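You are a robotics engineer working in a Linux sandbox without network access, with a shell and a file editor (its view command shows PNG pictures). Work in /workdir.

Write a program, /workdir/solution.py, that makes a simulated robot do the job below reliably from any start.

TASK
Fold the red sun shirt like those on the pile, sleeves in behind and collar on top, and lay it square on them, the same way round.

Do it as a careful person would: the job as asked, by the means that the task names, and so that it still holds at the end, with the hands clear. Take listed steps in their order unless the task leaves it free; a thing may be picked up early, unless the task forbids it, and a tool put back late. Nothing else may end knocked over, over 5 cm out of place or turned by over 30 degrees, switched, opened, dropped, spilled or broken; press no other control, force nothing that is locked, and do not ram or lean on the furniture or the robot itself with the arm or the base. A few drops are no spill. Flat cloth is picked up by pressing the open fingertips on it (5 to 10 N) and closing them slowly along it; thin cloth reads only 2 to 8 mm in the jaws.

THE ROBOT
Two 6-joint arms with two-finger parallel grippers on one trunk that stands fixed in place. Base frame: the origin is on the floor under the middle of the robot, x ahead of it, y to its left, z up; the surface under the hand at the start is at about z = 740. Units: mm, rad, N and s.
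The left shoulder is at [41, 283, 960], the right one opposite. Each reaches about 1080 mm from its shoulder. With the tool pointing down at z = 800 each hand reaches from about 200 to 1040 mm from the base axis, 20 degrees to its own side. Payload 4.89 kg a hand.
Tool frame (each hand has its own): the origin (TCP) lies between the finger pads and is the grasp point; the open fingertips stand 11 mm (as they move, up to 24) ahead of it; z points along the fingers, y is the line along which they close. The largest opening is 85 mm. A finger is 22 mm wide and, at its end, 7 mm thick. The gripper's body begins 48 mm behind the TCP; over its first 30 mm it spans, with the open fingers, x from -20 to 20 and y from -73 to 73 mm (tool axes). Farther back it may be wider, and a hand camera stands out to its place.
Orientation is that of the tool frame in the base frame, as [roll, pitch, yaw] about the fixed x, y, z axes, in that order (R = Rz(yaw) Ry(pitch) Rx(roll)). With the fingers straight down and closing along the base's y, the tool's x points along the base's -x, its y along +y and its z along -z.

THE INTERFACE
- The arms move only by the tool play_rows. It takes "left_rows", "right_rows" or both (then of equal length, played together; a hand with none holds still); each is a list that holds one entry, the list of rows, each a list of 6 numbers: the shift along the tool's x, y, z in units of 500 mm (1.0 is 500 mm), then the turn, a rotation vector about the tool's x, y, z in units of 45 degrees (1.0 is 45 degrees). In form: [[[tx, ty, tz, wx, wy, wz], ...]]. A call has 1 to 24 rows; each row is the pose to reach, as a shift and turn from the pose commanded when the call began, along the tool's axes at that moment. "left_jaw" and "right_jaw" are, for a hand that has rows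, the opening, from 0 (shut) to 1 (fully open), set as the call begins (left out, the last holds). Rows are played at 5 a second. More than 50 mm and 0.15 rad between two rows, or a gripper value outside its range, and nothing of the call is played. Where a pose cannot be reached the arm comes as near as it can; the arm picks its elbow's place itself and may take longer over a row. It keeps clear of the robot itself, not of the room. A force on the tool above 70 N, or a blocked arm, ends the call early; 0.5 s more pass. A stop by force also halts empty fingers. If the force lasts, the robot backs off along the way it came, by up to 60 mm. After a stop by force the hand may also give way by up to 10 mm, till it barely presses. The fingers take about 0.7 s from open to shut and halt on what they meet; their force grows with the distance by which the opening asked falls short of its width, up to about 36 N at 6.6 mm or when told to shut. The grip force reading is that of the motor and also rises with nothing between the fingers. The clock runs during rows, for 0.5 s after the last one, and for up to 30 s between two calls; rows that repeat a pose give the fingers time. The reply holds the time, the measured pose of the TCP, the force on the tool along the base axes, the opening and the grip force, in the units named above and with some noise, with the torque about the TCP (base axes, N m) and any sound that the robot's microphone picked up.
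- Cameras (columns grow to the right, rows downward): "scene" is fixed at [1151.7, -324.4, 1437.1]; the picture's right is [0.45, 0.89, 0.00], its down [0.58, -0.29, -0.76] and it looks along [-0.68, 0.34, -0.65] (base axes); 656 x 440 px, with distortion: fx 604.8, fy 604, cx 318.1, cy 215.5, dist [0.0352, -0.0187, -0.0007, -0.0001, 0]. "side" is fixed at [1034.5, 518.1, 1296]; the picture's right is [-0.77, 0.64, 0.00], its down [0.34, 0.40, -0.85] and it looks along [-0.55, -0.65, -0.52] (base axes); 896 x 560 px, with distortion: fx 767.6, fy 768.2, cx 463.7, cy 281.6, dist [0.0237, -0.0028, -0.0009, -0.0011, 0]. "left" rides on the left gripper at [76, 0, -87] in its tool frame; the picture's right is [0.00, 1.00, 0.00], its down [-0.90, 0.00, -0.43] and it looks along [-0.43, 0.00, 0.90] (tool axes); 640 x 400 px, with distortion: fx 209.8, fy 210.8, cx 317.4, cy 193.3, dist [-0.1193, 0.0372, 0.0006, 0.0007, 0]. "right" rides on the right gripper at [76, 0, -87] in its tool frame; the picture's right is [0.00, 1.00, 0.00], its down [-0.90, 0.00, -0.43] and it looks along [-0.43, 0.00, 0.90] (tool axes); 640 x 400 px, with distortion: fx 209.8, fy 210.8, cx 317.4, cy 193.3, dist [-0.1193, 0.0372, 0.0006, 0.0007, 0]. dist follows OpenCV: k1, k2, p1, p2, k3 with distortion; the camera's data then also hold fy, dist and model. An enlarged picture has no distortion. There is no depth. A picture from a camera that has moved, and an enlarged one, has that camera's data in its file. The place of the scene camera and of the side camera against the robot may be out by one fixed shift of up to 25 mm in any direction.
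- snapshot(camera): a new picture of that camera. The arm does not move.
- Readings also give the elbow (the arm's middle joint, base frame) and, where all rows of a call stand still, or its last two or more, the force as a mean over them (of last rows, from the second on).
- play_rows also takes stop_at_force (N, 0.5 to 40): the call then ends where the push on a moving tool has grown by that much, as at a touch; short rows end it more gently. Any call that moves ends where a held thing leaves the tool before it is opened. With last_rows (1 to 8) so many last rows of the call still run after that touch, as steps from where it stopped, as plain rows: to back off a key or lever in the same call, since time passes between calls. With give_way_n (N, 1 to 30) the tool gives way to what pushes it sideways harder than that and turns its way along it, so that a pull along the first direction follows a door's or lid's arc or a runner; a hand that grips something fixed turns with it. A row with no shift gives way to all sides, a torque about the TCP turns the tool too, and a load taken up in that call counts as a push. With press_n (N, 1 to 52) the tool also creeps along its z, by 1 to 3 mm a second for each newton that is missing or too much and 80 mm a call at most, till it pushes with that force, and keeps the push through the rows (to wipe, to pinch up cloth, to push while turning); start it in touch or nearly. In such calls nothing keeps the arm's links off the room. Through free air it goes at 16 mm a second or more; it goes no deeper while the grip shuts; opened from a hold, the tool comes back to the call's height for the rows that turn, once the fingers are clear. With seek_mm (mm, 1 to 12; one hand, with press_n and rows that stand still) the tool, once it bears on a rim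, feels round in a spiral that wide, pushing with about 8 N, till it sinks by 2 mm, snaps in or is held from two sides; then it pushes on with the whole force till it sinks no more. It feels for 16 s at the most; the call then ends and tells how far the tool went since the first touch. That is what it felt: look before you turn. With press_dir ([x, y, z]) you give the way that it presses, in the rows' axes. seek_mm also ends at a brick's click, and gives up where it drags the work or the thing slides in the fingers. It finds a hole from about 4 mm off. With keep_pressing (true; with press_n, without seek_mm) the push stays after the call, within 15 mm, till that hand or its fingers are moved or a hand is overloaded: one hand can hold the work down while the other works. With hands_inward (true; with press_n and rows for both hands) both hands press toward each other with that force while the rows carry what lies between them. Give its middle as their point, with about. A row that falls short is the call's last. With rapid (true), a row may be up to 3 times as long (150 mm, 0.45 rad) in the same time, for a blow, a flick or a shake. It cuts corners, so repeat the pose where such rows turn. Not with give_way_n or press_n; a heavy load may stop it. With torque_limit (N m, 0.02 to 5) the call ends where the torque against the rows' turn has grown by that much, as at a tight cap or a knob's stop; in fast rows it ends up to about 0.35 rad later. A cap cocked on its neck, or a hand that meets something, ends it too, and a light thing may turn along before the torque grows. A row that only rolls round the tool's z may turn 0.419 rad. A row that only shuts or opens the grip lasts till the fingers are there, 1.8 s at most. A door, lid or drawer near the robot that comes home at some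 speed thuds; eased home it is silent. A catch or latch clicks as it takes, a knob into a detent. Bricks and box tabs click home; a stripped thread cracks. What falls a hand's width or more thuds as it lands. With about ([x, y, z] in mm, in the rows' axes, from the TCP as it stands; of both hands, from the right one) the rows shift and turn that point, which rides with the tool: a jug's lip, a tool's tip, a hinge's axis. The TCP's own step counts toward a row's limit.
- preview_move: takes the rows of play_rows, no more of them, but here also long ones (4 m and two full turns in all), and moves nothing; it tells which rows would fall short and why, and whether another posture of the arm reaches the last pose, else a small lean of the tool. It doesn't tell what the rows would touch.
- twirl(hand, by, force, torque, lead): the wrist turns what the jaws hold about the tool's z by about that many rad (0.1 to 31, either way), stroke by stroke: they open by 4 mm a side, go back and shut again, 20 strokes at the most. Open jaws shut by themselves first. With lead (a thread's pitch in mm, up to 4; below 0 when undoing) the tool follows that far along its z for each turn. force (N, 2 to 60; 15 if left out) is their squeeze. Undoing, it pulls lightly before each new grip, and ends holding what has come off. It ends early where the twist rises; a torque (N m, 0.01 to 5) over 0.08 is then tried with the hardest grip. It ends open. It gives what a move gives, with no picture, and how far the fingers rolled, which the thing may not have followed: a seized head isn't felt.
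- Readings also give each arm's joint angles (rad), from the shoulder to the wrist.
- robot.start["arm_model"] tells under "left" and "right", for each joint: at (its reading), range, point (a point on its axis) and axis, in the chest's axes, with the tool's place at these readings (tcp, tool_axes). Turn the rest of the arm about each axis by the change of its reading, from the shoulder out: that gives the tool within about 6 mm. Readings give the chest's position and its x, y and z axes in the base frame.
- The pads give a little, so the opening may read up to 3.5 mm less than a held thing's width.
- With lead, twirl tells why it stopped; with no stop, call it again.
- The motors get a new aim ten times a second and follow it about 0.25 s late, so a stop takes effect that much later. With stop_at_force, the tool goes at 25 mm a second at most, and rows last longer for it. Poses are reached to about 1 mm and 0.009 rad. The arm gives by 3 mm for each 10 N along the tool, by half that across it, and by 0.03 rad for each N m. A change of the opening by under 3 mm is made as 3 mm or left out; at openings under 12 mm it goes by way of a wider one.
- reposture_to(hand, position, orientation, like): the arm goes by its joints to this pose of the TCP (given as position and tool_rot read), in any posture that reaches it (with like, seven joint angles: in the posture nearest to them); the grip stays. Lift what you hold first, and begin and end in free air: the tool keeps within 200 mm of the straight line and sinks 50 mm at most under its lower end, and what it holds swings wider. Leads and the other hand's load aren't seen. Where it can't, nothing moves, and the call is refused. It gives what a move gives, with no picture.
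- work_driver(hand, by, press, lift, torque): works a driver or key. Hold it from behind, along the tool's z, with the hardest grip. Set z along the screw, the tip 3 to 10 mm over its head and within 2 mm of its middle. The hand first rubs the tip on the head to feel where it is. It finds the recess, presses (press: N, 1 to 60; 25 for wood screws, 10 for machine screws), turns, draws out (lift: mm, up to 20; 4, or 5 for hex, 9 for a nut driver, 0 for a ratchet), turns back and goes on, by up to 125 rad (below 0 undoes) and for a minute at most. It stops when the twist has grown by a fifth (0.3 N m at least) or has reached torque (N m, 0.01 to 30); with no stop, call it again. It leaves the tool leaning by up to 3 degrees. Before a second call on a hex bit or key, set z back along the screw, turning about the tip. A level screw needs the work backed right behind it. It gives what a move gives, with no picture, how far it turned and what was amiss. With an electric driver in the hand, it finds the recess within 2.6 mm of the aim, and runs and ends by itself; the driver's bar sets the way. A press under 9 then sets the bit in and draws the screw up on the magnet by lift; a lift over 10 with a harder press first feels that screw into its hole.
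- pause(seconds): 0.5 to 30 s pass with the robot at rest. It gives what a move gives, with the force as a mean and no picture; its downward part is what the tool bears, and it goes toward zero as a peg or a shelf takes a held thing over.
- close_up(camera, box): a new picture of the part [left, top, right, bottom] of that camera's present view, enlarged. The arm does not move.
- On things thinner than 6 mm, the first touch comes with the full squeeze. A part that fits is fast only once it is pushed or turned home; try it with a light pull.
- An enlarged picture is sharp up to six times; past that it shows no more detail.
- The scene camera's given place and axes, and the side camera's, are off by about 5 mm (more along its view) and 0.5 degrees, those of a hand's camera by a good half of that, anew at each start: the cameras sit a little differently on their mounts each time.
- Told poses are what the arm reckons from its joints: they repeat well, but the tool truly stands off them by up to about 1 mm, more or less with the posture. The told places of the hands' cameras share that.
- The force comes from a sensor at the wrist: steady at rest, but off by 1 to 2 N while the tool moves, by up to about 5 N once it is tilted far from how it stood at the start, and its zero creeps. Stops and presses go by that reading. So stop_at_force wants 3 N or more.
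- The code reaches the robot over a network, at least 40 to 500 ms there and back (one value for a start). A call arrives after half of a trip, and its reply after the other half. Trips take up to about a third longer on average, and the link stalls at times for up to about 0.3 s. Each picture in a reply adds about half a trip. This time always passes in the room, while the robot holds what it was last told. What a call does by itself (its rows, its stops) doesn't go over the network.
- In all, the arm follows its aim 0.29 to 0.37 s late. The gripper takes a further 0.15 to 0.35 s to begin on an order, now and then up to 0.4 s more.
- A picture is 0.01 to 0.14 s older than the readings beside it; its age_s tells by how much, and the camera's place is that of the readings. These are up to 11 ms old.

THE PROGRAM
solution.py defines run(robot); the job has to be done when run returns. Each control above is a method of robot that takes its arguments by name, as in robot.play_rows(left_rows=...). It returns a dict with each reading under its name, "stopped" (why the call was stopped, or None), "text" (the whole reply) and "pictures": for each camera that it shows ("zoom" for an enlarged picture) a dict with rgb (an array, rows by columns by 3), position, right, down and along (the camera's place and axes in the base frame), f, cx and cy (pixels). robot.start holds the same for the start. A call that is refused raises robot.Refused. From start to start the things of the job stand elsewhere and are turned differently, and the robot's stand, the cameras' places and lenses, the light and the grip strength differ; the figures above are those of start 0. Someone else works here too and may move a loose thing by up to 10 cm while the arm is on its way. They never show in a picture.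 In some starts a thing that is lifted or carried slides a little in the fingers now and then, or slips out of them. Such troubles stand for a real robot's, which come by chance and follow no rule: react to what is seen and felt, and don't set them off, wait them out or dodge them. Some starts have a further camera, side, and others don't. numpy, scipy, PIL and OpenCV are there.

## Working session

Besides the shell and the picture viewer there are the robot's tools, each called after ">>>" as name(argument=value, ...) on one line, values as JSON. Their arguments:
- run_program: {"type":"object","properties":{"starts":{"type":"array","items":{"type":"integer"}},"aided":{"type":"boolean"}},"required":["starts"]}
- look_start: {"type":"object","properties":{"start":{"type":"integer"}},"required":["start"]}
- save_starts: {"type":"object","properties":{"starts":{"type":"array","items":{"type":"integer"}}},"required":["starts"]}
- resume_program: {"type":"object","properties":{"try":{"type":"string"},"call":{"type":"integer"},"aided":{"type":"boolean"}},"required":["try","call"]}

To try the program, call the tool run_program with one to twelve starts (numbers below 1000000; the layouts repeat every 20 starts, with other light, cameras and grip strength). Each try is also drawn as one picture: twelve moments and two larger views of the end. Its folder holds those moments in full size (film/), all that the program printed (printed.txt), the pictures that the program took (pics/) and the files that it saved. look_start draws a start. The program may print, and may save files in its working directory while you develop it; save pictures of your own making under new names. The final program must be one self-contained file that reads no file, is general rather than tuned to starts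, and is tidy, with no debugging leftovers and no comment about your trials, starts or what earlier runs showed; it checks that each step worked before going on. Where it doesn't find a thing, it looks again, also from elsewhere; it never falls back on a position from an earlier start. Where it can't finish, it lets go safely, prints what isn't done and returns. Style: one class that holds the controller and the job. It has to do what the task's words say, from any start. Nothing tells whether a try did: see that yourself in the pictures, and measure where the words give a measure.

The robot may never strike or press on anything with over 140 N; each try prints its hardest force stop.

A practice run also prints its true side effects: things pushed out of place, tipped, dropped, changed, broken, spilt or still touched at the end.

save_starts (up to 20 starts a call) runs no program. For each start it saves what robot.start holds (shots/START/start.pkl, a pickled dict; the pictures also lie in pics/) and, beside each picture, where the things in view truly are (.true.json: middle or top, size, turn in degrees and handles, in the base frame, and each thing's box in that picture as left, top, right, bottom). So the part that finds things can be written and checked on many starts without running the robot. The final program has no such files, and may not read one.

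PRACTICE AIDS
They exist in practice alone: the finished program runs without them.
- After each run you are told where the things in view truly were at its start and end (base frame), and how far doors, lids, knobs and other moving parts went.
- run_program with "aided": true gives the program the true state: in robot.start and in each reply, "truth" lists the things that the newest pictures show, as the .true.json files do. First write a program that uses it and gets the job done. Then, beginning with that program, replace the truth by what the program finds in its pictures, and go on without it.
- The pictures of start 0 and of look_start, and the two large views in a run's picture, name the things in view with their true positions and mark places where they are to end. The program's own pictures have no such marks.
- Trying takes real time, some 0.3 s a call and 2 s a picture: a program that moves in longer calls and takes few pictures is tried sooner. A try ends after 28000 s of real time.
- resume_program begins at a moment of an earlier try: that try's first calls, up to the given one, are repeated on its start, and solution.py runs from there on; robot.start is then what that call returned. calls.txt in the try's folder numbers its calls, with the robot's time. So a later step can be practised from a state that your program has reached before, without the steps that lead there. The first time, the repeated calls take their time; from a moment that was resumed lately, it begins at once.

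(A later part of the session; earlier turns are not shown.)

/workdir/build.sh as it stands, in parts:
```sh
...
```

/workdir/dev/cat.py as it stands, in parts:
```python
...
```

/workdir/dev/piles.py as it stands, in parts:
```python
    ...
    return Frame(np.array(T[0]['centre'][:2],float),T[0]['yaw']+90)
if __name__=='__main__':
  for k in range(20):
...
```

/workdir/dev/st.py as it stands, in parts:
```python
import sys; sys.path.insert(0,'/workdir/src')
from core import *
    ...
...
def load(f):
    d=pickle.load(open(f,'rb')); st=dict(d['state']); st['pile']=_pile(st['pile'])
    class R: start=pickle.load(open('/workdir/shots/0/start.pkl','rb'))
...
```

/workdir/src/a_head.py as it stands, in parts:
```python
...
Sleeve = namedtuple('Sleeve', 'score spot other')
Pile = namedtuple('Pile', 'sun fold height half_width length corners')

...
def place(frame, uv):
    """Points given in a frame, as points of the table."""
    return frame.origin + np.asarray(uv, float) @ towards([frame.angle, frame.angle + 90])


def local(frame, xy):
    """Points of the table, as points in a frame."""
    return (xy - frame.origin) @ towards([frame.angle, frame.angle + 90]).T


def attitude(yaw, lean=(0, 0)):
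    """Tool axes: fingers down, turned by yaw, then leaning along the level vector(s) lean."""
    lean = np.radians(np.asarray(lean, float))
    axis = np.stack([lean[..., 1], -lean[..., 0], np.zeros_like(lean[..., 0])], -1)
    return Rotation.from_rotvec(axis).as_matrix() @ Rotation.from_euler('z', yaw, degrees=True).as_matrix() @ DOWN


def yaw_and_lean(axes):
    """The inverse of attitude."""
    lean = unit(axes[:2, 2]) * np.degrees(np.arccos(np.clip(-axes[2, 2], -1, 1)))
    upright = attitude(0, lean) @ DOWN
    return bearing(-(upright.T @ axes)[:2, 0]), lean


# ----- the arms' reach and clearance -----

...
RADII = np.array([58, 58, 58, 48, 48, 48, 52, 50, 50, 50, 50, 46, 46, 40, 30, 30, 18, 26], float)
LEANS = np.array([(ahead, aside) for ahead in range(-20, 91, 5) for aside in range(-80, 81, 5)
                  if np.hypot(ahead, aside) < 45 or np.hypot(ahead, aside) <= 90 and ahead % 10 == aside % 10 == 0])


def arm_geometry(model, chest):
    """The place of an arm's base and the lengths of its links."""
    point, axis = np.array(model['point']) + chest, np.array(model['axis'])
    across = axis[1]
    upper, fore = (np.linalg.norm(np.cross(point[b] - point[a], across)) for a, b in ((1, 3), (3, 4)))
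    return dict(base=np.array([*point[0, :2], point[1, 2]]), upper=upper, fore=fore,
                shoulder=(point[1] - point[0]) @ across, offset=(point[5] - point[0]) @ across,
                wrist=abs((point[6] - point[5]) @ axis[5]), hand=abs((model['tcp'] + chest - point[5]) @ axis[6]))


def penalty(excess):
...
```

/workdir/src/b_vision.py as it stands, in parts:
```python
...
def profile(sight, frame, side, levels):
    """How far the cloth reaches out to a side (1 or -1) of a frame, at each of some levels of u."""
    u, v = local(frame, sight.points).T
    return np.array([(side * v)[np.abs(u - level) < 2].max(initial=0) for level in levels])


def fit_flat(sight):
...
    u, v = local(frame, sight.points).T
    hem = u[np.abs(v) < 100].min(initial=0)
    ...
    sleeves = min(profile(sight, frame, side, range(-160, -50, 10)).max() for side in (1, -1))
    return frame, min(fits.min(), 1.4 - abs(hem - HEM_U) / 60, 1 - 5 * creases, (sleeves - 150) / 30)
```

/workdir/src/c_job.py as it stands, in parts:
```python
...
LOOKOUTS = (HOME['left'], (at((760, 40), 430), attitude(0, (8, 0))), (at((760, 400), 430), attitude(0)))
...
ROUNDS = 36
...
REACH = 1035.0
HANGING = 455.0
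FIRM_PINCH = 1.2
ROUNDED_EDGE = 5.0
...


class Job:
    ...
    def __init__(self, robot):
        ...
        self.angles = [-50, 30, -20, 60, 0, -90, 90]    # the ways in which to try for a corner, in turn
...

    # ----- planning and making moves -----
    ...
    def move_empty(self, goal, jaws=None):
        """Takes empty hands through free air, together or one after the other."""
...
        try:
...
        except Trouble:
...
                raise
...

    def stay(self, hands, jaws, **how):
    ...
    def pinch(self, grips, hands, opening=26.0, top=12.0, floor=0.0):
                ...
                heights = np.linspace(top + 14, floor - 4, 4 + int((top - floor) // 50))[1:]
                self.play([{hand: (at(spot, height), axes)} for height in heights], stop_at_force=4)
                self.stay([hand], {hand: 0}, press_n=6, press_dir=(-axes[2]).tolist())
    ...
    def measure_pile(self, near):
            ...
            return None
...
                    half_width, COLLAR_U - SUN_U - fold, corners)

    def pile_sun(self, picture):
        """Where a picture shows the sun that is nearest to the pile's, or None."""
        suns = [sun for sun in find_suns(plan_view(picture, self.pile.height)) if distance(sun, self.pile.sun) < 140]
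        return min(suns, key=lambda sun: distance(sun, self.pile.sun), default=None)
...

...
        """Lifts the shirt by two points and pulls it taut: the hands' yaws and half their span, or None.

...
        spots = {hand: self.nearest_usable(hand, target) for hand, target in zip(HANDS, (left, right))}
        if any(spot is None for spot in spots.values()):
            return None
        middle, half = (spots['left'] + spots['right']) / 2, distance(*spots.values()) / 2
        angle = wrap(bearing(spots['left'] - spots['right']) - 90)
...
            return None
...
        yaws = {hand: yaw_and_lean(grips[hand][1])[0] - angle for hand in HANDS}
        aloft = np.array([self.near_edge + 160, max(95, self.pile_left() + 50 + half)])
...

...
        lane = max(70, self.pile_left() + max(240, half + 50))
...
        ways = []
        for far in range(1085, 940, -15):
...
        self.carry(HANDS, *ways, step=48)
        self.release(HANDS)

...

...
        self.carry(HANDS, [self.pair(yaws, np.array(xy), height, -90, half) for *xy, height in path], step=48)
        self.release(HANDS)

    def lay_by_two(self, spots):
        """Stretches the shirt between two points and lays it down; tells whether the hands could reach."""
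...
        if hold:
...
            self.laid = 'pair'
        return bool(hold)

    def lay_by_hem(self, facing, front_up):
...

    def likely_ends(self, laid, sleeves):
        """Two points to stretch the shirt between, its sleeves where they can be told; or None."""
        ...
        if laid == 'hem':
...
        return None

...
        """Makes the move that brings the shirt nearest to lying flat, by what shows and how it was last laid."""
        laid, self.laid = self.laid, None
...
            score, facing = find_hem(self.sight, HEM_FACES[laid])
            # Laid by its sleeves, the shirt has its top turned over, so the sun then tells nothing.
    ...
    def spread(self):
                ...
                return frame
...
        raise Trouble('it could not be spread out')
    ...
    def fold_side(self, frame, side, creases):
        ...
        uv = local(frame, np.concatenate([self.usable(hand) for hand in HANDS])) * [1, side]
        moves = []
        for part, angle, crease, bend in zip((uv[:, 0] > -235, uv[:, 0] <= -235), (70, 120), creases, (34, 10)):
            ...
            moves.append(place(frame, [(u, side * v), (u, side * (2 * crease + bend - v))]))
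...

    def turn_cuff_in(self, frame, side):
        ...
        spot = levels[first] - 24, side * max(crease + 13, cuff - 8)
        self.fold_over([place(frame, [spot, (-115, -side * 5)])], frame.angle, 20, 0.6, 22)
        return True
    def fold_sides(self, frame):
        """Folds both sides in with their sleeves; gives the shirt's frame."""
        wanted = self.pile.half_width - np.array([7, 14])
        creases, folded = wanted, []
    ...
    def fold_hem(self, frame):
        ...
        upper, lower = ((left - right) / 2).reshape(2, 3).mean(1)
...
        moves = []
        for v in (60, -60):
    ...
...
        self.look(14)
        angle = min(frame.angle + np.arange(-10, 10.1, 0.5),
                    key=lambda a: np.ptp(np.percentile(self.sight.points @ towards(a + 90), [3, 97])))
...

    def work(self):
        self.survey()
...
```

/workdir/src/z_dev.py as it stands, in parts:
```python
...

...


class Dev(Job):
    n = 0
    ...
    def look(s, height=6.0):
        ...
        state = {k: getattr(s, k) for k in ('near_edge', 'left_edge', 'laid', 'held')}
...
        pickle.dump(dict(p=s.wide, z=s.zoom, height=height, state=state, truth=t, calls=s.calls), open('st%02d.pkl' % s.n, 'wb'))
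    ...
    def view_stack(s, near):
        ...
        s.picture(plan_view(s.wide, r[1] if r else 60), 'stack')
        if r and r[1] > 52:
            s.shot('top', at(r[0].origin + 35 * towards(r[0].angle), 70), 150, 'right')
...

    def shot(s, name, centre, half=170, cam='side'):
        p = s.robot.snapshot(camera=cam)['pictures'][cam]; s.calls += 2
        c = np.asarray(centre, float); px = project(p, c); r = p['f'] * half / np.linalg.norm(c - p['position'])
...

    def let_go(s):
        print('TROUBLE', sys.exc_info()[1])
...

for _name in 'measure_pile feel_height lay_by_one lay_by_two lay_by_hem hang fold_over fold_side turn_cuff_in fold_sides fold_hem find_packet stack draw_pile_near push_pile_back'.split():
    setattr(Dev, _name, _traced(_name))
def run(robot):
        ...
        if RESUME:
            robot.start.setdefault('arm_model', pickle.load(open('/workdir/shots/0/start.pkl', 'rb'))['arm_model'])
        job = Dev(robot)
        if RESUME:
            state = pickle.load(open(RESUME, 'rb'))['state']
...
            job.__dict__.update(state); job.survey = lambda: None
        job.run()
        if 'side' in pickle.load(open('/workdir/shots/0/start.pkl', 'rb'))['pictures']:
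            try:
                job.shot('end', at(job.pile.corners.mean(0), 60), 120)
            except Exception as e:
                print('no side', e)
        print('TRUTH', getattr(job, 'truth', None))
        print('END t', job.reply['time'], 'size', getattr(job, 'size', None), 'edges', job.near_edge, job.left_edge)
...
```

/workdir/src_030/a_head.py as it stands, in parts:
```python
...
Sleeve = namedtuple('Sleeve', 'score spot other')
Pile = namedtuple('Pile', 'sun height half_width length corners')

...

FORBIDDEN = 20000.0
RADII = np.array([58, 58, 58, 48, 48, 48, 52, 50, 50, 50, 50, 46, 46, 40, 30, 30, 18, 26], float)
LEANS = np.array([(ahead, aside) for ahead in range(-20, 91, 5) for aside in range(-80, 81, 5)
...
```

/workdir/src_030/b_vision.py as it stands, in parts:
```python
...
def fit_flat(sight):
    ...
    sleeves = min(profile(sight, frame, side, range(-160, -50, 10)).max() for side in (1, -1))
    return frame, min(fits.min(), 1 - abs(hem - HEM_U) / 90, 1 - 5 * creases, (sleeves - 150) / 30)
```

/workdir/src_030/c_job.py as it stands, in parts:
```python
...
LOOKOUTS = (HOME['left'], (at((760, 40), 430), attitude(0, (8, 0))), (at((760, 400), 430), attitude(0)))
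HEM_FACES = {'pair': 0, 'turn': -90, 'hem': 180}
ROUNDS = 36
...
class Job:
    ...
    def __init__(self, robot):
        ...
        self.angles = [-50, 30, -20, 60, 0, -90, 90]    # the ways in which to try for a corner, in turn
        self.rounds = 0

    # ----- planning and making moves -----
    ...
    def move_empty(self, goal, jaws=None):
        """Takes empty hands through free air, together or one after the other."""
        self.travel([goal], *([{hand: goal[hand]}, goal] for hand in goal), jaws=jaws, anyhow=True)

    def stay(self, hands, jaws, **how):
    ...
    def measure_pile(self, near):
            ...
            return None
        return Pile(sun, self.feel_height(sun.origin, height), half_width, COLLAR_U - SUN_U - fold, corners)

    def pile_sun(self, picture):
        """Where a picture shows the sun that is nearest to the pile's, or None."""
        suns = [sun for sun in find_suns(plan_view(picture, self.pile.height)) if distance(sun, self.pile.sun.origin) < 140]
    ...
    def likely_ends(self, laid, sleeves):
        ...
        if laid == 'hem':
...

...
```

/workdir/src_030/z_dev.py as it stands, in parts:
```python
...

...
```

```bash
cd /workdir
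python3 - <<'E'
import re
p='src/c_job.py'; s=open(p).read()
def swap(a,b,new):
    global s
    i=s.index(a); j=s.index(b,i); s=s[:i]+new+s[j:]
s=s.replace("HEM_FACES = {'pair': 0, 'turn': -90, 'hem': 180}","HEM_FACES = {'pair': 0, 'hem': -90}")
s=s.replace("ROUNDED_EDGE = 5.0\n","ROUNDED_EDGE = 5.0\nOPEN_TIPS = 12.0        # how much shorter the fingers are when wide open\nFOLD_GRIP = 68.0        # how far from its middle each hand holds the packet's fold\n")
s=s.replace("        self.rounds = 0\n","        self.rounds = self.hem_lays = 0\n        self.drawn_by = 0.0     # how far the pile has been drawn toward the robot\n")
swap("    def hang(self","        yaws = {hand: yaw_and_lean(grips",'''    def hang(self, left, right, across=False):
        """Lifts the shirt by two points and pulls it taut: the hands' yaws and half their span, or None.

        The fingers close across the line between the points if asked to, else as suits the arms."""
        spots = {hand: self.nearest_usable(hand, target) for hand, target in zip(HANDS, (left, right))}
        if any(spot is None for spot in spots.values()):
            return None
        middle, half = (spots['left'] + spots['right']) / 2, distance(*spots.values()) / 2
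        angle = wrap(bearing(spots['left'] - spots['right']) - 90)
        if abs(angle) > 115:
            return None
        grips, strain = self.grips(spots, *((angle, 20) if across else (angle + 90, 90)), -angle)
''')
swap("    def lay_toward_robot","    def likely_ends",'''    def lay_toward_robot(self, yaws, half):
        """Touches the hanging shirt down far off and draws it flat toward the table's near edge."""
        lane = max(70, self.pile_left() + max(240, half + 50))
        end = np.array([self.near_edge + 43, lane + 25])
        ways = []
        for far in range(1085, 940, -15):
            ways.append([self.pair(yaws, np.array([900, lane + 10]), HANGING - 5, -5, half),
                         self.pair(yaws, np.array([far, lane]), 440, -5, half),
                         self.pair(yaws, np.array([far, lane]), 395, -5, half),
                         self.pair(yaws, end + [107, -5], 70, -3, half, 45),
                         self.pair(yaws, end + [42, 0], 25, -1, half, 40),
                         self.pair(yaws, end, 14, 0, half, 40)])
        self.carry(HANDS, *ways, step=48)
        self.release(HANDS)

    def lay_sideways(self, yaws, half, shake_out):
        """Lays the shirt that hangs by its hem across the table, collar to the left.

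        Sleeves hang toward the side that lay underneath. To shake them out, the other side is set down first."""
        x, last = self.near_edge + 222, max(-70, self.pile_left() + 62)
        first = min(last + 470, self.left_edge - 150)
        path = [(x, first - 230, HANGING)]
        if shake_out:
            path += [(x, first - 230, 410), (x, first - 20, 190), (x, first - 20, 330)]
        path += [(x, first, 445), (x, first - 10, 395), (x - 8, last + 100, 70), (x - 10, last, 15)]
        self.carry(HANDS, [self.pair(yaws, np.array(xy), height, -90, half) for *xy, height in path], step=48)
        self.release(HANDS)

    def lay_by_two(self, spots):
        """Stretches the shirt between two points and lays it down; tells whether the hands could reach."""
        left, right = sorted(spots, key=lambda spot: -spot[1])
        hold = self.hang(left, right) or self.hang(right, left)
        if hold:
            self.lay_toward_robot(*hold)
            self.laid = 'pair'
        return bool(hold)

    def lay_by_hem(self, facing, front_up):
        """Lays the shirt out by its hem, turning it over if its front is up and the hands can swap corners."""
        left, right = (corner(self.sight.points, facing + off) for off in (45, -45))
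        if front_up and (hold := self.hang(right + 5 * towards(facing), left + 5 * towards(facing), across=True)):
            self.lay_sideways(*hold, False)
        elif hold := self.hang(left, right):
            self.lay_sideways(*hold, not front_up)
        self.laid = 'hem' if hold else None
        return bool(hold)

''')
s=s.replace("return [corner(points, 60), corner(points, -60)]","return [corner(points, 30), corner(points, 150)]")
swap("    def open_up","            score, facing",'''    def open_up(self):
        """Makes the move that brings the shirt nearest to lying flat, by what shows and how it was last laid."""
        laid, self.laid = self.laid, None
        self.hem_lays = self.hem_lays + 1 if laid == 'hem' else 0
        if laid in HEM_FACES and self.hem_lays < 3:
''')
s=s.replace("self.open_up(flatness)","self.open_up()")
s=s.replace("        self.fold_over(moves, frame.angle + 90, 10, 0.55, 15)","        self.fold_over(moves, frame.angle + 90, 10 if side == 1 else 90, 0.55, 15)")
s=s.replace("(-115, -side * 5)])], frame.angle, 0, 0.6, 22)","(-115, -side * 5)])], frame.angle, 20, 0.6, 22)")
s=s.replace("np.array([4, 12])","np.array([7, 14])")
swap("        uv = local(frame, self.usable('left'))","        moves = []","        uv = local(frame, self.usable('right'))\n")
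swap("        self.look(14)\n        angle","    def work(self)",'''        return frame

    def find_packet(self, frame):
        """Looks at the folded shirt, which lies about in that frame; gives the frame at the middle of its fold."""
        self.look(14)
        angle = min(frame.angle + np.arange(-10, 10.1, 0.5),
                    key=lambda a: np.ptp(np.percentile(self.sight.points @ towards(a + 90), [3, 97])))
        frame = Frame(frame.origin, angle)
        u, v = local(frame, self.sight.points).T
        middle = np.percentile(v, [3, 97]).mean()
        fold = u[np.abs(v - middle) < 40].min()
        self.size = u.max() - fold, np.ptp(v), middle
        if abs(u.max() - fold - self.pile.length) > 30 or abs(np.ptp(v) - 2 * self.pile.half_width) > 40:
            raise Trouble('the packet is not the size of the pile')
        return Frame(place(frame, (fold, middle)), angle)

    # ----- stacking -----

    def fold_grips(self, packet, facing):
        """Poses for pinching the packet's fold, and the same as holds in a frame there that faces the given way."""
        frame = Frame(place(packet, (13, 0)), facing)
        grips, strain = self.grips({hand: place(frame, (0, side * FOLD_GRIP)) for hand, side in zip(HANDS, (1, -1))},
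                                   facing, 0, -facing / 2)
        if strain >= FORBIDDEN:
            raise Trouble('the packet is out of reach')
        unturn = Rotation.from_euler('z', -facing, degrees=True).as_matrix()
        return grips, {hand: (local(frame, tip[:2]), unturn @ axes) for hand, (tip, axes) in grips.items()}

    def by_fold(self, holds, frame, along, height, lean):
        """A stop at which the hands keep their holds and lean forward by about so much, and its strain."""
        turns = np.array([(-ahead, frame.angle + skew) for ahead in range(0, 81, 5) for skew in range(-35, 36, 5)])
        costs = 0.3 * (turns[:, 0] + lean) ** 2 + (turns[:, 1] - frame.angle) ** 2
        turns = Rotation.from_euler('yz', turns, degrees=True).as_matrix()
        return self.settle({hand: (np.tile(at(place(frame, offset + [along, 0]), height), (len(turns), 1)),
                                   turns @ axes, costs) for hand, (offset, axes) in holds.items()})

    def drape_stops(self, holds, nearer=0.0):
        """The stops for laying the hanging packet on the pile, were that so much nearer, and their worst strain."""
        stops = [self.by_fold(holds, self.pile.fold, along - nearer, self.pile.height + height, lean)
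                 for along, height, lean in DRAPE]
        return [stop for stop, _ in stops], max(strain for _, strain in stops)

    def draw_pile_near(self, holds):
        """Slides the pile toward the robot under a light press, if the left arm can't reach its far end."""
        needed = next((nearer for nearer in range(0, 180, 10) if self.drape_stops(holds, nearer)[1] < EASY), None)
        if needed is None:
            raise Trouble('the pile is out of reach')
        if needed == 0:
            return
        before, way = self.pile, -towards(self.pile.fold.angle)
        spot, axes = before.corners.mean(0), attitude(before.fold.angle)
        top = before.height - OPEN_TIPS
        self.move_empty({'right': (at(spot, top + 25), axes)}, jaws={'right': FULL_OPENING})
        self.play([{'right': (at(spot, top + height), axes)} for height in (12, 0, -12)], stop_at_force=4)
        self.stay(['right'], None, press_n=8)
        self.play([{'right': (at(spot + part * way, self.height('right')), axes)}
                   for part in np.linspace(0, needed + 14, 10)[1:]], press_n=8)
        self.move_empty({'right': (at(self.spot('right'), top + 60), axes)})
        self.drawn_by += needed + 6
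        self.pile = self.measure_pile(before.sun + (needed + 6) * way)
        if self.pile is None:
            self.pile = before
            raise Trouble('the pile was lost from sight')
        self.drawn_by += (self.pile.sun - before.sun) @ way - needed - 6

    def push_pile_back(self):
        """Slides the pile back to where it stood, with the open fingertips low against its near edge."""
        if self.drawn_by < 5:
            return
        fold = self.pile.fold
        axes = attitude(fold.angle, 35 * towards(fold.angle))

        def stop(along, height):
            return {'right': (at(place(fold, (along, 0)), height), axes)}

        self.move_empty({'left': ASIDE['left'], **stop(-45, 120)}, jaws={'right': FULL_OPENING})
        self.travel([stop(-40, 1), stop(self.drawn_by + 3, 1)], step=16, anyhow=True)
        self.move_empty(stop(self.drawn_by - 40, 8))
        self.move_empty(stop(self.drawn_by - 45, 130))
        shift = self.drawn_by * towards(fold.angle)
        self.pile = self.pile._replace(sun=self.pile.sun + shift, fold=Frame(fold.origin + shift, fold.angle),
                                       corners=self.pile.corners + shift)
        self.drawn_by = 0.0

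    def drape(self, holds, approach):
        """Carries the packet through the stops of approach, and lays it on the pile from its collar to its fold."""
        stops = self.drape_stops(holds)[0]
        self.carry(HANDS, approach + stops[:1], step=32)
        self.carry(HANDS, stops[1:], step=22)
        self.stay(HANDS, {hand: 36 for hand in HANDS})
        self.travel([self.by_fold(holds, self.pile.fold, -50, self.pile.height + height, lean)[0]
                     for height, lean in ((38, 45), (130, 30))], step=25, anyhow=True)
        self.move_empty({'left': ASIDE['left']})

    def stack(self, frame):
        """Lifts the packet by its fold with both hands, turns it and lays it on the pile with its front up."""
        packet = self.find_packet(frame)
        facing = wrap(packet.angle + 180)
        self.draw_pile_near(self.fold_grips(packet, facing)[1])
        packet = self.find_packet(frame)
        grips, holds = self.fold_grips(packet, facing)
        self.pinch(grips, HANDS, 40, 25)
        start = Frame(packet.origin, facing)
        halfway = Frame((packet.origin + self.pile.corners.mean(0)) / 2, (facing + self.pile.fold.angle) / 2)
        self.drape(holds, [self.by_fold(holds, *stop)[0] for stop in
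                           ((start, -30, 90, 0), (start, -55, 190, 0), (start, -30, 290, 0), (halfway, 0, 300, 30))])
        self.result = self.view_stack(self.pile.sun)
        self.push_pile_back()

''')
s=s.replace("REACH = 1035.0\n","DRAPE = ((150, 262, 60), (215, 248, 65), (205, 205, 65), (125, 120, 60), (45, 38, 55), (10, 14, 55))\nREACH = 1035.0\n")
s=s.replace("""        return Pile(sun, self.feel_height(sun.origin, height), half_width, COLLAR_U - SUN_U - fold, corners)""",
"""        return Pile(sun.origin, Frame(place(sun, (fold, 0)), sun.angle), self.feel_height(sun.origin, height),
                    half_width, COLLAR_U - SUN_U - fold, corners)""")
s=s.replace("self.pile.sun.origin","self.pile.sun")
s=s.replace("""        self.travel([goal], *([{hand: goal[hand]}, goal] for hand in goal), jaws=jaws, anyhow=True)
""","""        ways = [goal], *([{hand: goal[hand]}, goal] for hand in goal)
        try:
            self.travel(*ways, jaws=jaws, anyhow=True)
        except Trouble:
            if 'left the tool' not in (self.reply['stopped'] or ''):
                raise
            self.travel(*ways, jaws=jaws, anyhow=True)
""")
open(p,'w').write(s)
p='src/a_head.py'; s=open(p).read()
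s=s.replace("'sun height half_width length corners'","'sun fold height half_width length corners'")
s=s.replace("FORBIDDEN = 20000.0\n","EASY, FORBIDDEN = 350.0, 20000.0\n")
open(p,'w').write(s)
p='src/b_vision.py'; s=open(p).read()
swap("def fit_flat","    u, v = local(frame, sight.points).T\n    hem",'''def fit_flat(sight):
    """The frame of a shirt that lies flat with its collar to the robot's left, and how well (0 to 1) it lies."""
    top = sight.points[sight.points[:, 1] > sight.points[:, 1].max() - 50]
    frame, fits = fit_outlines(sight, Frame(np.array([top[:, 0].mean(), top[:, 1].max() - 20]), 90), FLAT, 45, 21)
''')
s=s.replace("1 - abs(hem - HEM_U) / 90,","1.4 - abs(hem - HEM_U) / 60,")
open(p,'w').write(s)
p='src/z_dev.py'; s=open(p).read()
s=s.replace("state['pile'] = (tuple(s.pile.sun), *s.pile[1:])","state['pile'] = (s.pile.sun, tuple(s.pile.fold), *s.pile[2:]); state['drawn_by'] = s.drawn_by")
s=s.replace("""            state['pile'] = Pile(Frame(*state['pile'][0]), *state['pile'][1:])
""","""            state['pile'] = _pile(state['pile'])
            state['laid'] = {'turn': 'hem'}.get(state['laid'], state['laid'])
""")
s=s.replace("class Dev(Job):","""def _pile(p):
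    if len(p) == 5:
        sun = Frame(*p[0])
        return Pile(sun.origin, Frame(place(sun, (COLLAR_U - SUN_U - p[3], 0)), sun.angle), *p[1:])
    return Pile(p[0], Frame(*p[1]), *p[2:])


class Dev(Job):""")
s=s.replace("fold_sides fold_hem stack'","fold_sides fold_hem find_packet stack draw_pile_near push_pile_back'")
open(p,'w').write(s)
p='dev/st.py'; s=open(p).read()
s=s.replace("st['pile']=Pile(Frame(*st['pile'][0]),*st['pile'][1:])","st['pile']=_pile(st['pile'])")
s=s.replace("def load(f):","""def _pile(p):
    if len(p) == 5:
        sun = Frame(*p[0])
        return Pile(sun.origin, Frame(place(sun, (COLLAR_U - SUN_U - p[3], 0)), sun.angle), *p[1:])
    return Pile(p[0], Frame(*p[1]), *p[2:])
def load(f):""")
open(p,'w').write(s)
E
bash build.sh
cat > dev/dry.py <<'E'
import sys; sys.path.insert(0,'/workdir/src')
from core import *
from piles import pile
import pickle,json,time
def poly(frame,pts):
    m=np.zeros(GRID.shape[:2],np.uint8); cv2.fillPoly(m,[cells(place(frame,pts))[:,::-1].astype(np.int32)],1); return m>0
def shirt(frame,l=True,r=True,hem=-425):
    half=lambda out:[(13,53),(3,64),(-31,135),(-115,248),(-185,193),(-165,158),(hem,158)] if out else [(13,53),(3,64),(-11,94),(hem,94)]
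    return poly(frame,[(0,0)]+half(l)+[(u,-v) for u,v in half(r)[::-1]])
def mk(c): return Pile(place(c,(-42,0)),Frame(place(c,(-114,0)),c.angle),42,94.5,229,place(c,[(a,b) for a in(-114,114) for b in (-94,94)]))
class F(Job):
    def __init__(s,k):
        class R: start=pickle.load(open('/workdir/shots/0/start.pkl','rb'))
        Job.__init__(s,R); s.near_edge,s.left_edge=627,575; s.worst=0; s.rows=0; s.pose=dict(HOME)
        s.pile=mk(pile(k)); s.reply=dict(s.reply); s.log=[]
    def play(s,rows,jaws=None,**how):
        if how.get('stop_at_force')==3: rows=[r for r in rows if distance(r['left'][0],r['right'][0])<s.taut] or [s.pose]
        for h in rows[-1]: s.pose[h]=rows[-1][h]; s.reply[h+'_width']=3
        s.rows+=len(rows); s.log.append(rows); return True
    def travel(s,*ways,anyhow=False,**k):
        w=[s.route(x)[1] for x in ways[:1]]
        if w[0]>=FORBIDDEN:
            w=[s.route(x)[1]<FORBIDDEN for x in ways]; print('  alt',sys._getframe(2).f_code.co_name,sys._getframe(2).f_lineno,w.index(True) if any(w) else 'NONE',end='')
        Job.travel(s,*ways,anyhow=True,**k)
    def see(s,m): s.move_empty(HOME); s.sight=Sight(None,m,GRID[m],None,None,0,0)
    def view_stack(s,near):
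        for side in (-55,55): s.move_empty({'right':(at(near+[45,side],270),0)})
    def measure_pile(s,near):
        s.view_stack(near); p=mk(Frame(near+42*towards(s.pile.fold.angle),s.pile.fold.angle)); print(' drawn %.0f minx %.0f'%(distance(near,s.pile.sun),p.corners[:,0].min()),end=''); return p
    def grips(s,*a):
        g,st=Job.grips(s,*a)
        if V: print('\n   grips',sys._getframe(1).f_code.co_name,[(h[0],np.round(g[h][0][:2]).tolist(),round(yaw_and_lean(g[h][1])[0]),round(np.hypot(*yaw_and_lean(g[h][1])[1]))) for h in a[0]],round(st),end='')
        return g,st
    def by_fold(s,*a):
        g,st=Job.by_fold(s,*a)
        if V>1: print('\n   by_fold',a[2:],[(h[0],round(yaw_and_lean(g[h][1])[0]),np.round(yaw_and_lean(g[h][1])[1]).tolist()) for h in g],round(st),end='')
        return g,st
V=0
if __name__=='__main__':
  V=sys.argv.count('-v')
  for k in [int(a) for a in sys.argv[1:] if a!='-v']:
   try:
    j=F(k); t=time.time(); print(k,'left',round(j.pile_left()),end=' ')
    lane=max(70,j.pile_left()+280)+25
    j.see(shirt(Frame(np.array([650,lane]),180),hem=-350)); j.taut=300; print(j.lay_by_hem(0,False),end='')
    fr=Frame(np.array([845,j.held[0][1]+410]),90)
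    j.see(shirt(fr)); print(j.lay_by_hem(-90,True),end='')
    for side,m in((-1,shirt(fr)),(1,shirt(fr,r=False))):
        j.see(m); j.fold_side(fr,side,[87,80])
    j.see(shirt(fr,False,False)); j.look=lambda h:j.see(shirt(fr,False,False,-216))
    j.stack(j.fold_hem(fr)); j.move_empty(ASIDE); print(' rows',j.rows,'cpu %.0f'%(time.time()-t))
   except Trouble as e: print(' TROUBLE',e)
E
cd dev; python3 dry.py -v 16 8; python3 dry.py $(seq 0 19)
```

```text
1142 ../solution.py
16 left -179 
   grips hang [('l', [996.0, 273.0], 0, 15), ('r', [997.0, -20.0], 10, 30)] 47True
   grips hang [('l', [703.0, -77.0], 10, 10), ('r', [1000.0, -75.0], 20, 25)] 29True
   grips fold_over [('l', [1071.0, 225.0], -40, 40), ('r', [997.0, -69.0], 50, 30)] 17
   grips fold_over [('r', [1071.0, 234.0], 30, 45), ('l', [999.0, -79.0], -30, 40)] 195603
   grips fold_over [('l', [646.0, 246.0], -80, 0), ('r', [698.0, -75.0], 80, 0)] 0
   grips fold_over [('r', [647.0, 254.0], 80, 40), ('l', [697.0, -70.0], -80, 10)] 41036
   grips fold_over [('l', [793.0, -75.0], -10, 35), ('r', [907.0, -72.0], 30, 5)] 155
   grips fold_over [('r', [792.0, -70.0], 30, 40), ('l', [912.0, -78.0], -30, 20)] 279
   grips fold_grips [('l', [913.0, 138.0], 0, 0), ('r', [785.0, 138.0], 0, 35)] 115 drawn 116 minx 679
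   grips fold_grips [('l', [913.0, 138.0], 0, 0), ('r', [785.0, 138.0], 0, 35)] 115 rows 574 cpu 6
8 left -119 
   grips hang [('l', [994.0, 333.0], -1, 10), ('r', [991.0, 37.0], 9, 40)] 24True
   grips hang [('l', [703.0, -63.0], 10, 10), ('r', [1000.0, -62.0], 20, 25)] 51True
   grips fold_over [('l', [1073.0, 236.0], -40, 40), ('r', [997.0, -55.0], 50, 30)] 36
   grips fold_over [('r', [1075.0, 244.0], 20, 45), ('l', [998.0, -66.0], -40, 40)] 197900
   grips fold_over [('l', [646.0, 258.0], -80, 0), ('r', [698.0, -61.0], 80, 0)] 0
   grips fold_over [('r', [647.0, 266.0], 80, 40), ('l', [697.0, -54.0], -80, 15)] 40021
   grips fold_over [('l', [793.0, -61.0], -10, 35), ('r', [907.0, -59.0], 30, 5)] 159
   grips fold_over [('r', [792.0, -56.0], 30, 40), ('l', [912.0, -64.0], -30, 20)] 259
   grips fold_grips [('l', [913.0, 150.0], 0, 0), ('r', [785.0, 150.0], 0, 35)] 107
   grips fold_grips [('l', [913.0, 150.0], 0, 0), ('r', [785.0, 150.0], 0, 35)] 107 rows 522 cpu 5
0 left -228 TrueTrue drawn 36 minx 660 rows 578 cpu 5
1 left -207 TrueTrue rows 517 cpu 5
2 left -170 TrueTrue drawn 106 minx 644 rows 572 cpu 6
3 left -156 TrueTrue rows 512 cpu 5
4 left -231 TrueTrue drawn 16 minx 663 rows 577 cpu 4
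5 left -172 TrueTrue drawn 46 minx 681 rows 570 cpu 5
6 left -192 TrueTrue drawn 36 minx 699 rows 578 cpu 5
7 left -219 TrueTrue drawn 46 minx 646 rows 573 cpu 5
8 left -119 TrueTrue rows 522 cpu 4
9 left -132 TrueTrue rows 514 cpu 4
10 left -164 TrueTrue drawn 76 minx 707 rows 574 cpu 5
11 left -176 TrueTrue rows 523 cpu 4
12 left -128 TrueTrue drawn 46 minx 671 rows 572 cpu 5
13 left -111 TrueTrue rows 518 cpu 4
14 left -130 TrueTrue rows 515 cpu 4
15 left -167 TrueTrue drawn 26 minx 728 rows 578 cpu 5
16 left -179 TrueTrue drawn 116 minx 679 rows 574 cpu 6
17 left -141 TrueTrue drawn 86 minx 690 rows 574 cpu 6
18 left -210 TrueTrue drawn 66 minx 639 rows 575 cpu 6
19 left -108 TrueTrue drawn 76 minx 682 rows 570 cpu 6
```

```bash
cd /workdir; python3 - <<'E'
p='src/z_dev.py'; s=open(p).read()
s=s.replace("    def let_go(s):","""    def carry(s, hands, *ways, step=45.0):
        Job.carry(s, hands, *ways, step=step)
        if step == 32:
            s.shot('hang', (s.pose['right'][0] + s.pose['left'][0]) / 2 - [0, 0, 130], 170, s.cam)

    def let_go(s):""")
s=s.replace("def shot(s, name, centre, half=170, cam='side'):\n","def shot(s, name, centre, half=170, cam=None):\n        cam = cam or s.cam\n")
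s=s.replace("        job = Dev(robot)\n","        job = Dev(robot)\n        job.cam = 'side' if RESUME or 'side' in robot.start['pictures'] else 'scene'\n")
s=s.replace("""        if 'side' in pickle.load(open('/workdir/shots/0/start.pkl', 'rb'))['pictures']:
            try:
                job.shot('end', at(job.pile.corners.mean(0), 60), 120)
            except Exception as e:
                print('no side', e)
""","""        job.shot('end', at(job.pile.corners.mean(0), 60), 120)
""")
s=s.replace("        if r and r[1] > 52:","        if r and r[1] > 48:")
open(p,'w').write(s)
E
bash build.sh dev
```

```text
1283 ../solution.py
```

>>> run_program(starts=[8,16,1,0], aided=true)

```text
start 8: the program ran to its end; ended at 217 s after 85 calls; force stops 0; side effects: none; picture: runs/032_start8/film.png
truly, at the start (base frame, mm): red sun shirt middle [822.0, 9.0, 766.0], its own corners (two of the hem, then the upper outer ends) [[840.0, 1.0, 741.0], [806.0, 60.0, 741.0], [784.0, 96.0, 745.0], [888.0, -64.0, 741.0]], the middle of its top edge [822.0, 124.0, 741.0], 24% lying open; folded sun shirt middle [810.0, -255.0, 771.0], turned -63.0 degrees; folded sun shirt middle [823.0, -261.0, 750.0], turned -65.0 degrees
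truly, at the end (base frame, mm): red sun shirt middle [815.0, 158.0, 746.0], its own corners (two of the hem, then the upper outer ends) [[883.0, -64.0, 750.0], [700.0, -61.0, 749.0], [614.0, 254.0, 758.0], [817.0, 268.0, 775.0]], the middle of its top edge [851.0, 354.0, 742.0], 70% lying open; folded sun shirt middle [810.0, -255.0, 771.0], turned -63.0 degrees; folded sun shirt middle [823.0, -261.0, 750.0], turned -65.0 degrees

start 16: the program ran to its end; ended at 285 s after 133 calls; force stops 0; side effects: none; picture: runs/032_start16/film.png
truly, at the start (base frame, mm): red sun shirt middle [822.0, 9.0, 766.0], its own corners (two of the hem, then the upper outer ends) [[840.0, 1.0, 741.0], [806.0, 60.0, 741.0], [784.0, 96.0, 745.0], [888.0, -64.0, 741.0]], the middle of its top edge [822.0, 124.0, 741.0], 24% lying open; folded sun shirt middle [926.0, -302.0, 771.0], turned -107.0 degrees
truly, at the end (base frame, mm): red sun shirt middle [934.0, -291.0, 795.0], its own corners (two of the hem, then the upper outer ends) [[1018.0, -212.0, 742.0], [967.0, -349.0, 788.0], [973.0, -367.0, 783.0], [989.0, -290.0, 790.0]], the middle of its top edge [1050.0, -311.0, 773.0], 32% lying open; folded sun shirt middle [931.0, -296.0, 771.0], turned -102.0 degrees; folded sun shirt middle [924.0, -303.0, 750.0], turned -105.0 degrees

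start 1: the program ran to its end; ended at 287 s after 133 calls; force stops 0; side effects: none; picture: runs/032_start1/film.png
truly, at the start (base frame, mm): red sun shirt middle [822.0, 9.0, 766.0], its own corners (two of the hem, then the upper outer ends) [[840.0, 1.0, 741.0], [806.0, 60.0, 741.0], [784.0, 96.0, 745.0], [888.0, -64.0, 741.0]], the middle of its top edge [822.0, 124.0, 741.0], 24% lying open; folded sun shirt middle [831.0, -305.0, 771.0], turned -92.0 degrees; folded sun shirt middle [842.0, -315.0, 750.0], turned -94.0 degrees
truly, at the end (base frame, mm): red sun shirt middle [823.0, -300.0, 799.0], its own corners (two of the hem, then the upper outer ends) [[871.0, -242.0, 784.0], [900.0, -354.0, 784.0], [904.0, -354.0, 796.0], [878.0, -229.0, 783.0]], the middle of its top edge [947.0, -284.0, 781.0], 30% lying open; folded sun shirt middle [830.0, -300.0, 771.0], turned -89.0 degrees; folded sun shirt middle [836.0, -310.0, 750.0], turned -93.0 degrees

start 0: the program ran to its end; ended at 272 s after 133 calls; force stops 0; side effects: none; picture: runs/032_start0/film.png
truly, at the start (base frame, mm): red sun shirt middle [822.0, 9.0, 766.0], its own corners (two of the hem, then the upper outer ends) [[840.0, 1.0, 741.0], [806.0, 60.0, 741.0], [784.0, 96.0, 745.0], [888.0, -64.0, 741.0]], the middle of its top edge [822.0, 124.0, 741.0], 24% lying open; folded sun shirt middle [832.0, -353.0, 771.0], turned -72.0 degrees; folded sun shirt middle [845.0, -353.0, 750.0], turned -74.0 degrees
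truly, at the end (base frame, mm): red sun shirt middle [822.0, -352.0, 798.0], its own corners (two of the hem, then the upper outer ends) [[882.0, -284.0, 783.0], [886.0, -376.0, 784.0], [868.0, -391.0, 802.0], [862.0, -346.0, 796.0]], the middle of its top edge [936.0, -294.0, 779.0], 30% lying open; folded sun shirt middle [831.0, -351.0, 771.0], turned -71.0 degrees; folded sun shirt middle [839.0, -354.0, 750.0], turned -73.0 degrees
```

```bash
cd /workdir; for k in 8 16 1 0; do echo == $k; grep -v "^    play\|truth\|TRUTH\|feel_h\|> hang\|< hang" runs/032_start$k/log.txt | cut -c1-170; done; cd dev; python3 cat.py 290 $(for k in 8 16 1 0; do ls ../runs/032_start$k/*_{hem,fold}.png | sort; done)
```

```text
== 8
  > measure_pile [[776, -276]]
STACK ([779, -274], 28.2, np.float64(31.0))
  < measure_pile [[779, -274], [[715, -308], 28.2], 42.0, 93.3, 228.4, [[671, -226], [759, -390], [873, -118], [961, -283]]]
LOOK 2 call 13 t 16.5 None / flat -3.79 [797, 140] 65 sleeves [('0.06', [789, 129]), ('0.03', [726, 33])] 
  > lay_by_one [[910, -83]]
LOOK 3 call 24 t 48.4 strip /letters flat -2.78 [771, 492] 111 sleeves [('0.08', [790, 81]), ('0.01', [808, 469])] 
  > lay_by_two [[[830, 492], [787, 74]]]
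LOOK 4 call 39 t 89.6 pair sun/letters flat -1.42 [717, 394] 106 sleeves [('0.76', [942, 106]), ('0.42', [652, 441])] hem 0.05 -59
  > lay_by_two [[[942, 106], [652, 441]]]
LOOK 5 call 54 t 133.6 pair / flat -0.64 [738, 367] 107 sleeves [('0.14', [681, 419]), ('0.13', [708, -23])] hem 0.98 3
  > lay_by_hem [2.9, np.False_]
LOOK 6 call 70 t 178.9 hem / flat 0.89 [841, 361] 91 sleeves [('0.64', [624, 257]), ('0.20', [1059, 268])] hem 0.99 -91
  > fold_sides [[[841, 361], 90.6]]
  > fold_side [[[841, 361], 90.6], -1, [86, 79]]
  > fold_over [[[[1067, 268], [824, 265]], [[983, -52], [876, -53]]], 180.6, 90, 0.6, 15]
LOOK 7 call 82 t 210.9 fold
  > turn_cuff_in [[[847, 353], 89.7], -1]
  < turn_cuff_in False
TROUBLE a side did not fold in straight
Not done: the shirt does not lie folded on the pile, because a side did not fold in straight.
END t 215.5 size None edges 628.25 578.25
== 16
  > measure_pile [[886, -292]]
STACK ([889, -291], -16.1, np.float64(36.0))
  < measure_pile [[889, -291], [[819, -271], -16.1], 42.3, 93.4, 228.7, [[845, -181], [793, -361], [1064, -244], [1013, -424]]]
LOOK 2 call 13 t 14.0 None / flat -3.71 [795, 137] 65 sleeves [('0.07', [788, 127]), ('0.02', [725, 31])] 
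  > lay_by_one [[907, -85]]
LOOK 3 call 24 t 42.6 strip sun/letters flat -5.00 [772, 451] 73 sleeves [('0.05', [806, 78]), ('0.04', [816, 471])] 
  > lay_by_two [[[828, 469], [804, 71]]]
LOOK 4 call 39 t 77.0 pair sun/ flat -1.26 [712, 343] 107 sleeves [('0.12', [663, 332]), ('0.10', [910, 260])] hem 0.95 0
  > lay_by_hem [0.0, False]
LOOK 5 call 55 t 115.4 hem / flat 0.86 [839, 333] 91 sleeves [('0.58', [1064, 244]), ('0.56', [626, 238])] hem 0.99 -90
  > fold_sides [[[839, 333], 90.6]]
  > fold_side [[[839, 333], 90.6], -1, [86, 79]]
  > fold_over [[[[1067, 248], [818, 245]], [[984, -76], [871, -77]]], 180.6, 90, 0.6, 15]
LOOK 6 call 67 t 143.5 fold
  > turn_cuff_in [[[820, 334], 95.7], -1]
  < turn_cuff_in False
  > fold_side [[[820, 334], 95.7], 1, [88, 81]]
  > fold_over [[[[647, 255], [797, 270]], [[718, -71], [830, -60]]], 185.7, 10, 0.6, 15]
LOOK 7 call 79 t 176.2 fold
  > turn_cuff_in [[[815, 333], 94.9], 1]
  < turn_cuff_in False
  < fold_sides [[815, 333], 94.9]
  > fold_hem [[[815, 333], 94.9]]
  > fold_over [[[[794, -78], [756, 267]], [[915, -78], [874, 288]]], 94.9, 30, 0.6, 25]
  < fold_hem [[815, 333], 94.9]
  > stack [[[815, 333], 94.9]]
  > find_packet [[[815, 333], 94.9]]
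LOOK 8 call 91 t 207.4 fold
  < find_packet [[829, 109], 93.9]
  > draw_pile_near ['..']
  > measure_pile [[768, -256]]
STACK ([767, -254], -16.8, np.float64(35.5))
  < measure_pile [[767, -254], [[697, -233], -16.8], 41.9, 93.4, 228.7, [[724, -144], [670, -322], [943, -210], [889, -389]]]
  > find_packet [[[815, 333], 94.9]]
LOOK 10 call 106 t 229.7 fold
  < find_packet [[830, 110], 94.4]
STACK ([790, -251], -17.9, np.float64(74.0))
  > push_pile_back []
END t 284.8 size (np.float64(228.96043289843797), np.float64(196.40561321210285), np.float64(1.8296770242317137)) edges 628.25 571.5
== 1
  > measure_pile [[790, -304]]
STACK ([790, -305], -0.7, np.float64(44.0))
  < measure_pile [[790, -305], [[717, -304], -0.7], 42.0, 92.9, 228.3, [[718, -211], [716, -397], [947, -214], [944, -400]]]
LOOK 2 call 13 t 15.1 None / flat -3.69 [797, 137] 65 sleeves [('0.07', [789, 127]), ('0.03', [726, 30])] 
  > lay_by_one [[906, -84]]
LOOK 3 call 24 t 44.6 strip sun/letters flat -5.00 [767, 483] 78 sleeves [('0.04', [822, 93]), ('0.02', [793, 456])] 
  > lay_by_two [[[829, 469], [828, 87]]]
LOOK 4 call 39 t 79.0 pair sun/ flat -1.19 [716, 326] 107 sleeves [('0.19', [895, -58]), ('0.08', [677, 301])] hem 0.98 -1
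  > lay_by_hem [-1.2, False]
LOOK 5 call 55 t 121.2 hem / flat 0.85 [852, 335] 90 sleeves [('0.08', [710, -60]), ('0.07', [691, 277])] hem 0.99 -92
  > fold_sides [[[852, 335], 90.0]]
  > fold_side [[[852, 335], 90.0], -1, [86, 79]]
  > fold_over [[[[1035, 261], [875, 261]], [[989, -71], [883, -71]]], 180.0, 90, 0.6, 15]
LOOK 6 call 67 t 145.3 fold
  > turn_cuff_in [[[852, 327], 92.1], -1]
  < turn_cuff_in False
  > fold_side [[[852, 327], 92.1], 1, [90, 80]]
  > fold_over [[[[691, 267], [803, 272]], [[721, -75], [842, -70]]], 182.1, 10, 0.6, 15]
LOOK 7 call 79 t 171.1 fold
  > turn_cuff_in [[[849, 330], 90.2], 1]
  < turn_cuff_in False
  < fold_sides [[849, 330], 90.2]
  > fold_hem [[[849, 330], 90.2]]
  > fold_over [[[[802, -85], [780, 278]], [[922, -76], [900, 270]]], 90.2, 30, 0.6, 25]
  < fold_hem [[849, 330], 90.2]
  > stack [[[849, 330], 90.2]]
  > find_packet [[[849, 330], 90.2]]
LOOK 8 call 91 t 206.6 fold
  < find_packet [[855, 101], 95.7]
  > draw_pile_near ['..']
  > measure_pile [[764, -304]]
STACK ([762, -304], -0.6, np.float64(43.5))
  < measure_pile [[762, -304], [[689, -303], -0.6], 42.3, 93.6, 228.6, [[690, -209], [688, -397], [919, -212], [917, -399]]]
  > find_packet [[[849, 330], 90.2]]
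LOOK 10 call 106 t 229.4 fold
  < find_packet [[855, 101], 95.7]
STACK ([786, -313], -0.7, np.float64(89.0))
  > push_pile_back []
END t 285.9 size (np.float64(231.16214906249613), np.float64(193.17033614922607), np.float64(17.267470194104064)) edges 632.0 567.75
== 0
  > measure_pile [[792, -363]]
STACK ([794, -363], 19.4, np.float64(33.0))
  < measure_pile [[794, -363], [[725, -387], 19.4], 42.6, 93.7, 228.6, [[694, -299], [757, -476], [910, -223], [972, -400]]]
LOOK 2 call 13 t 14.8 None / flat -3.79 [794, 140] 65 sleeves [('0.06', [787, 129]), ('0.02', [723, 33])] 
  > lay_by_one [[905, -83]]
LOOK 3 call 24 t 40.5 strip sun/letters flat -5.00 [760, 494] 77 sleeves [('0.09', [825, 476]), ('0.03', [709, 134])] 
  > lay_by_two [[[830, 470], [795, 86]]]
LOOK 4 call 39 t 74.7 pair sun/ flat -5.00 [621, 325] 66 sleeves [('0.11', [910, 214]), ('0.09', [892, -66])] hem 0.95 -2
  > lay_by_hem [-1.7, False]
LOOK 5 call 55 t 114.0 hem / flat 0.83 [839, 330] 90 sleeves [('0.28', [1058, 217]), ('0.08', [694, -69])] hem 1.00 -89
  > fold_sides [[[839, 330], 90.0]]
  > fold_side [[[839, 330], 90.0], -1, [87, 80]]
  > fold_over [[[[1061, 221], [824, 221]], [[975, -77], [872, -77]]], 180.0, 90, 0.6, 15]
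LOOK 6 call 67 t 141.4 fold
  > turn_cuff_in [[[841, 325], 91.2], -1]
  < turn_cuff_in False
  > fold_side [[[841, 325], 91.2], 1, [93, 80]]
  > fold_over [[[[662, 243], [803, 246]], [[708, -82], [822, -80]]], 181.2, 10, 0.6, 15]
LOOK 7 call 79 t 166.1 fold
  > turn_cuff_in [[[830, 326], 91.5], 1]
  < turn_cuff_in False
  < fold_sides [[830, 326], 91.5]
  > fold_hem [[[830, 326], 91.5]]
  > fold_over [[[[785, -87], [767, 267]], [[905, -90], [886, 277]]], 91.5, 30, 0.6, 25]
  < fold_hem [[830, 326], 91.5]
  > stack [[[830, 326], 91.5]]
  > find_packet [[[830, 326], 91.5]]
LOOK 8 call 91 t 194.0 fold
  < find_packet [[829, 104], 90.0]
  > draw_pile_near ['..']
  > measure_pile [[760, -375]]
STACK ([760, -376], 19.0, np.float64(32.5))
  < measure_pile [[760, -376], [[691, -400], 19.0], 42.7, 93.7, 228.6, [[661, -311], [722, -488], [877, -236], [938, -414]]]
  > find_packet [[[830, 326], 91.5]]
LOOK 10 call 106 t 216.1 fold
  < find_packet [[827, 103], 89.5]
STACK ([776, -355], 17.1, np.float64(76.5))
  > push_pile_back []
END t 271.4 size (np.float64(233.29444531839002), np.float64(187.08315365906742), np.float64(0.9583253146525621)) edges 628.25 571.5
```

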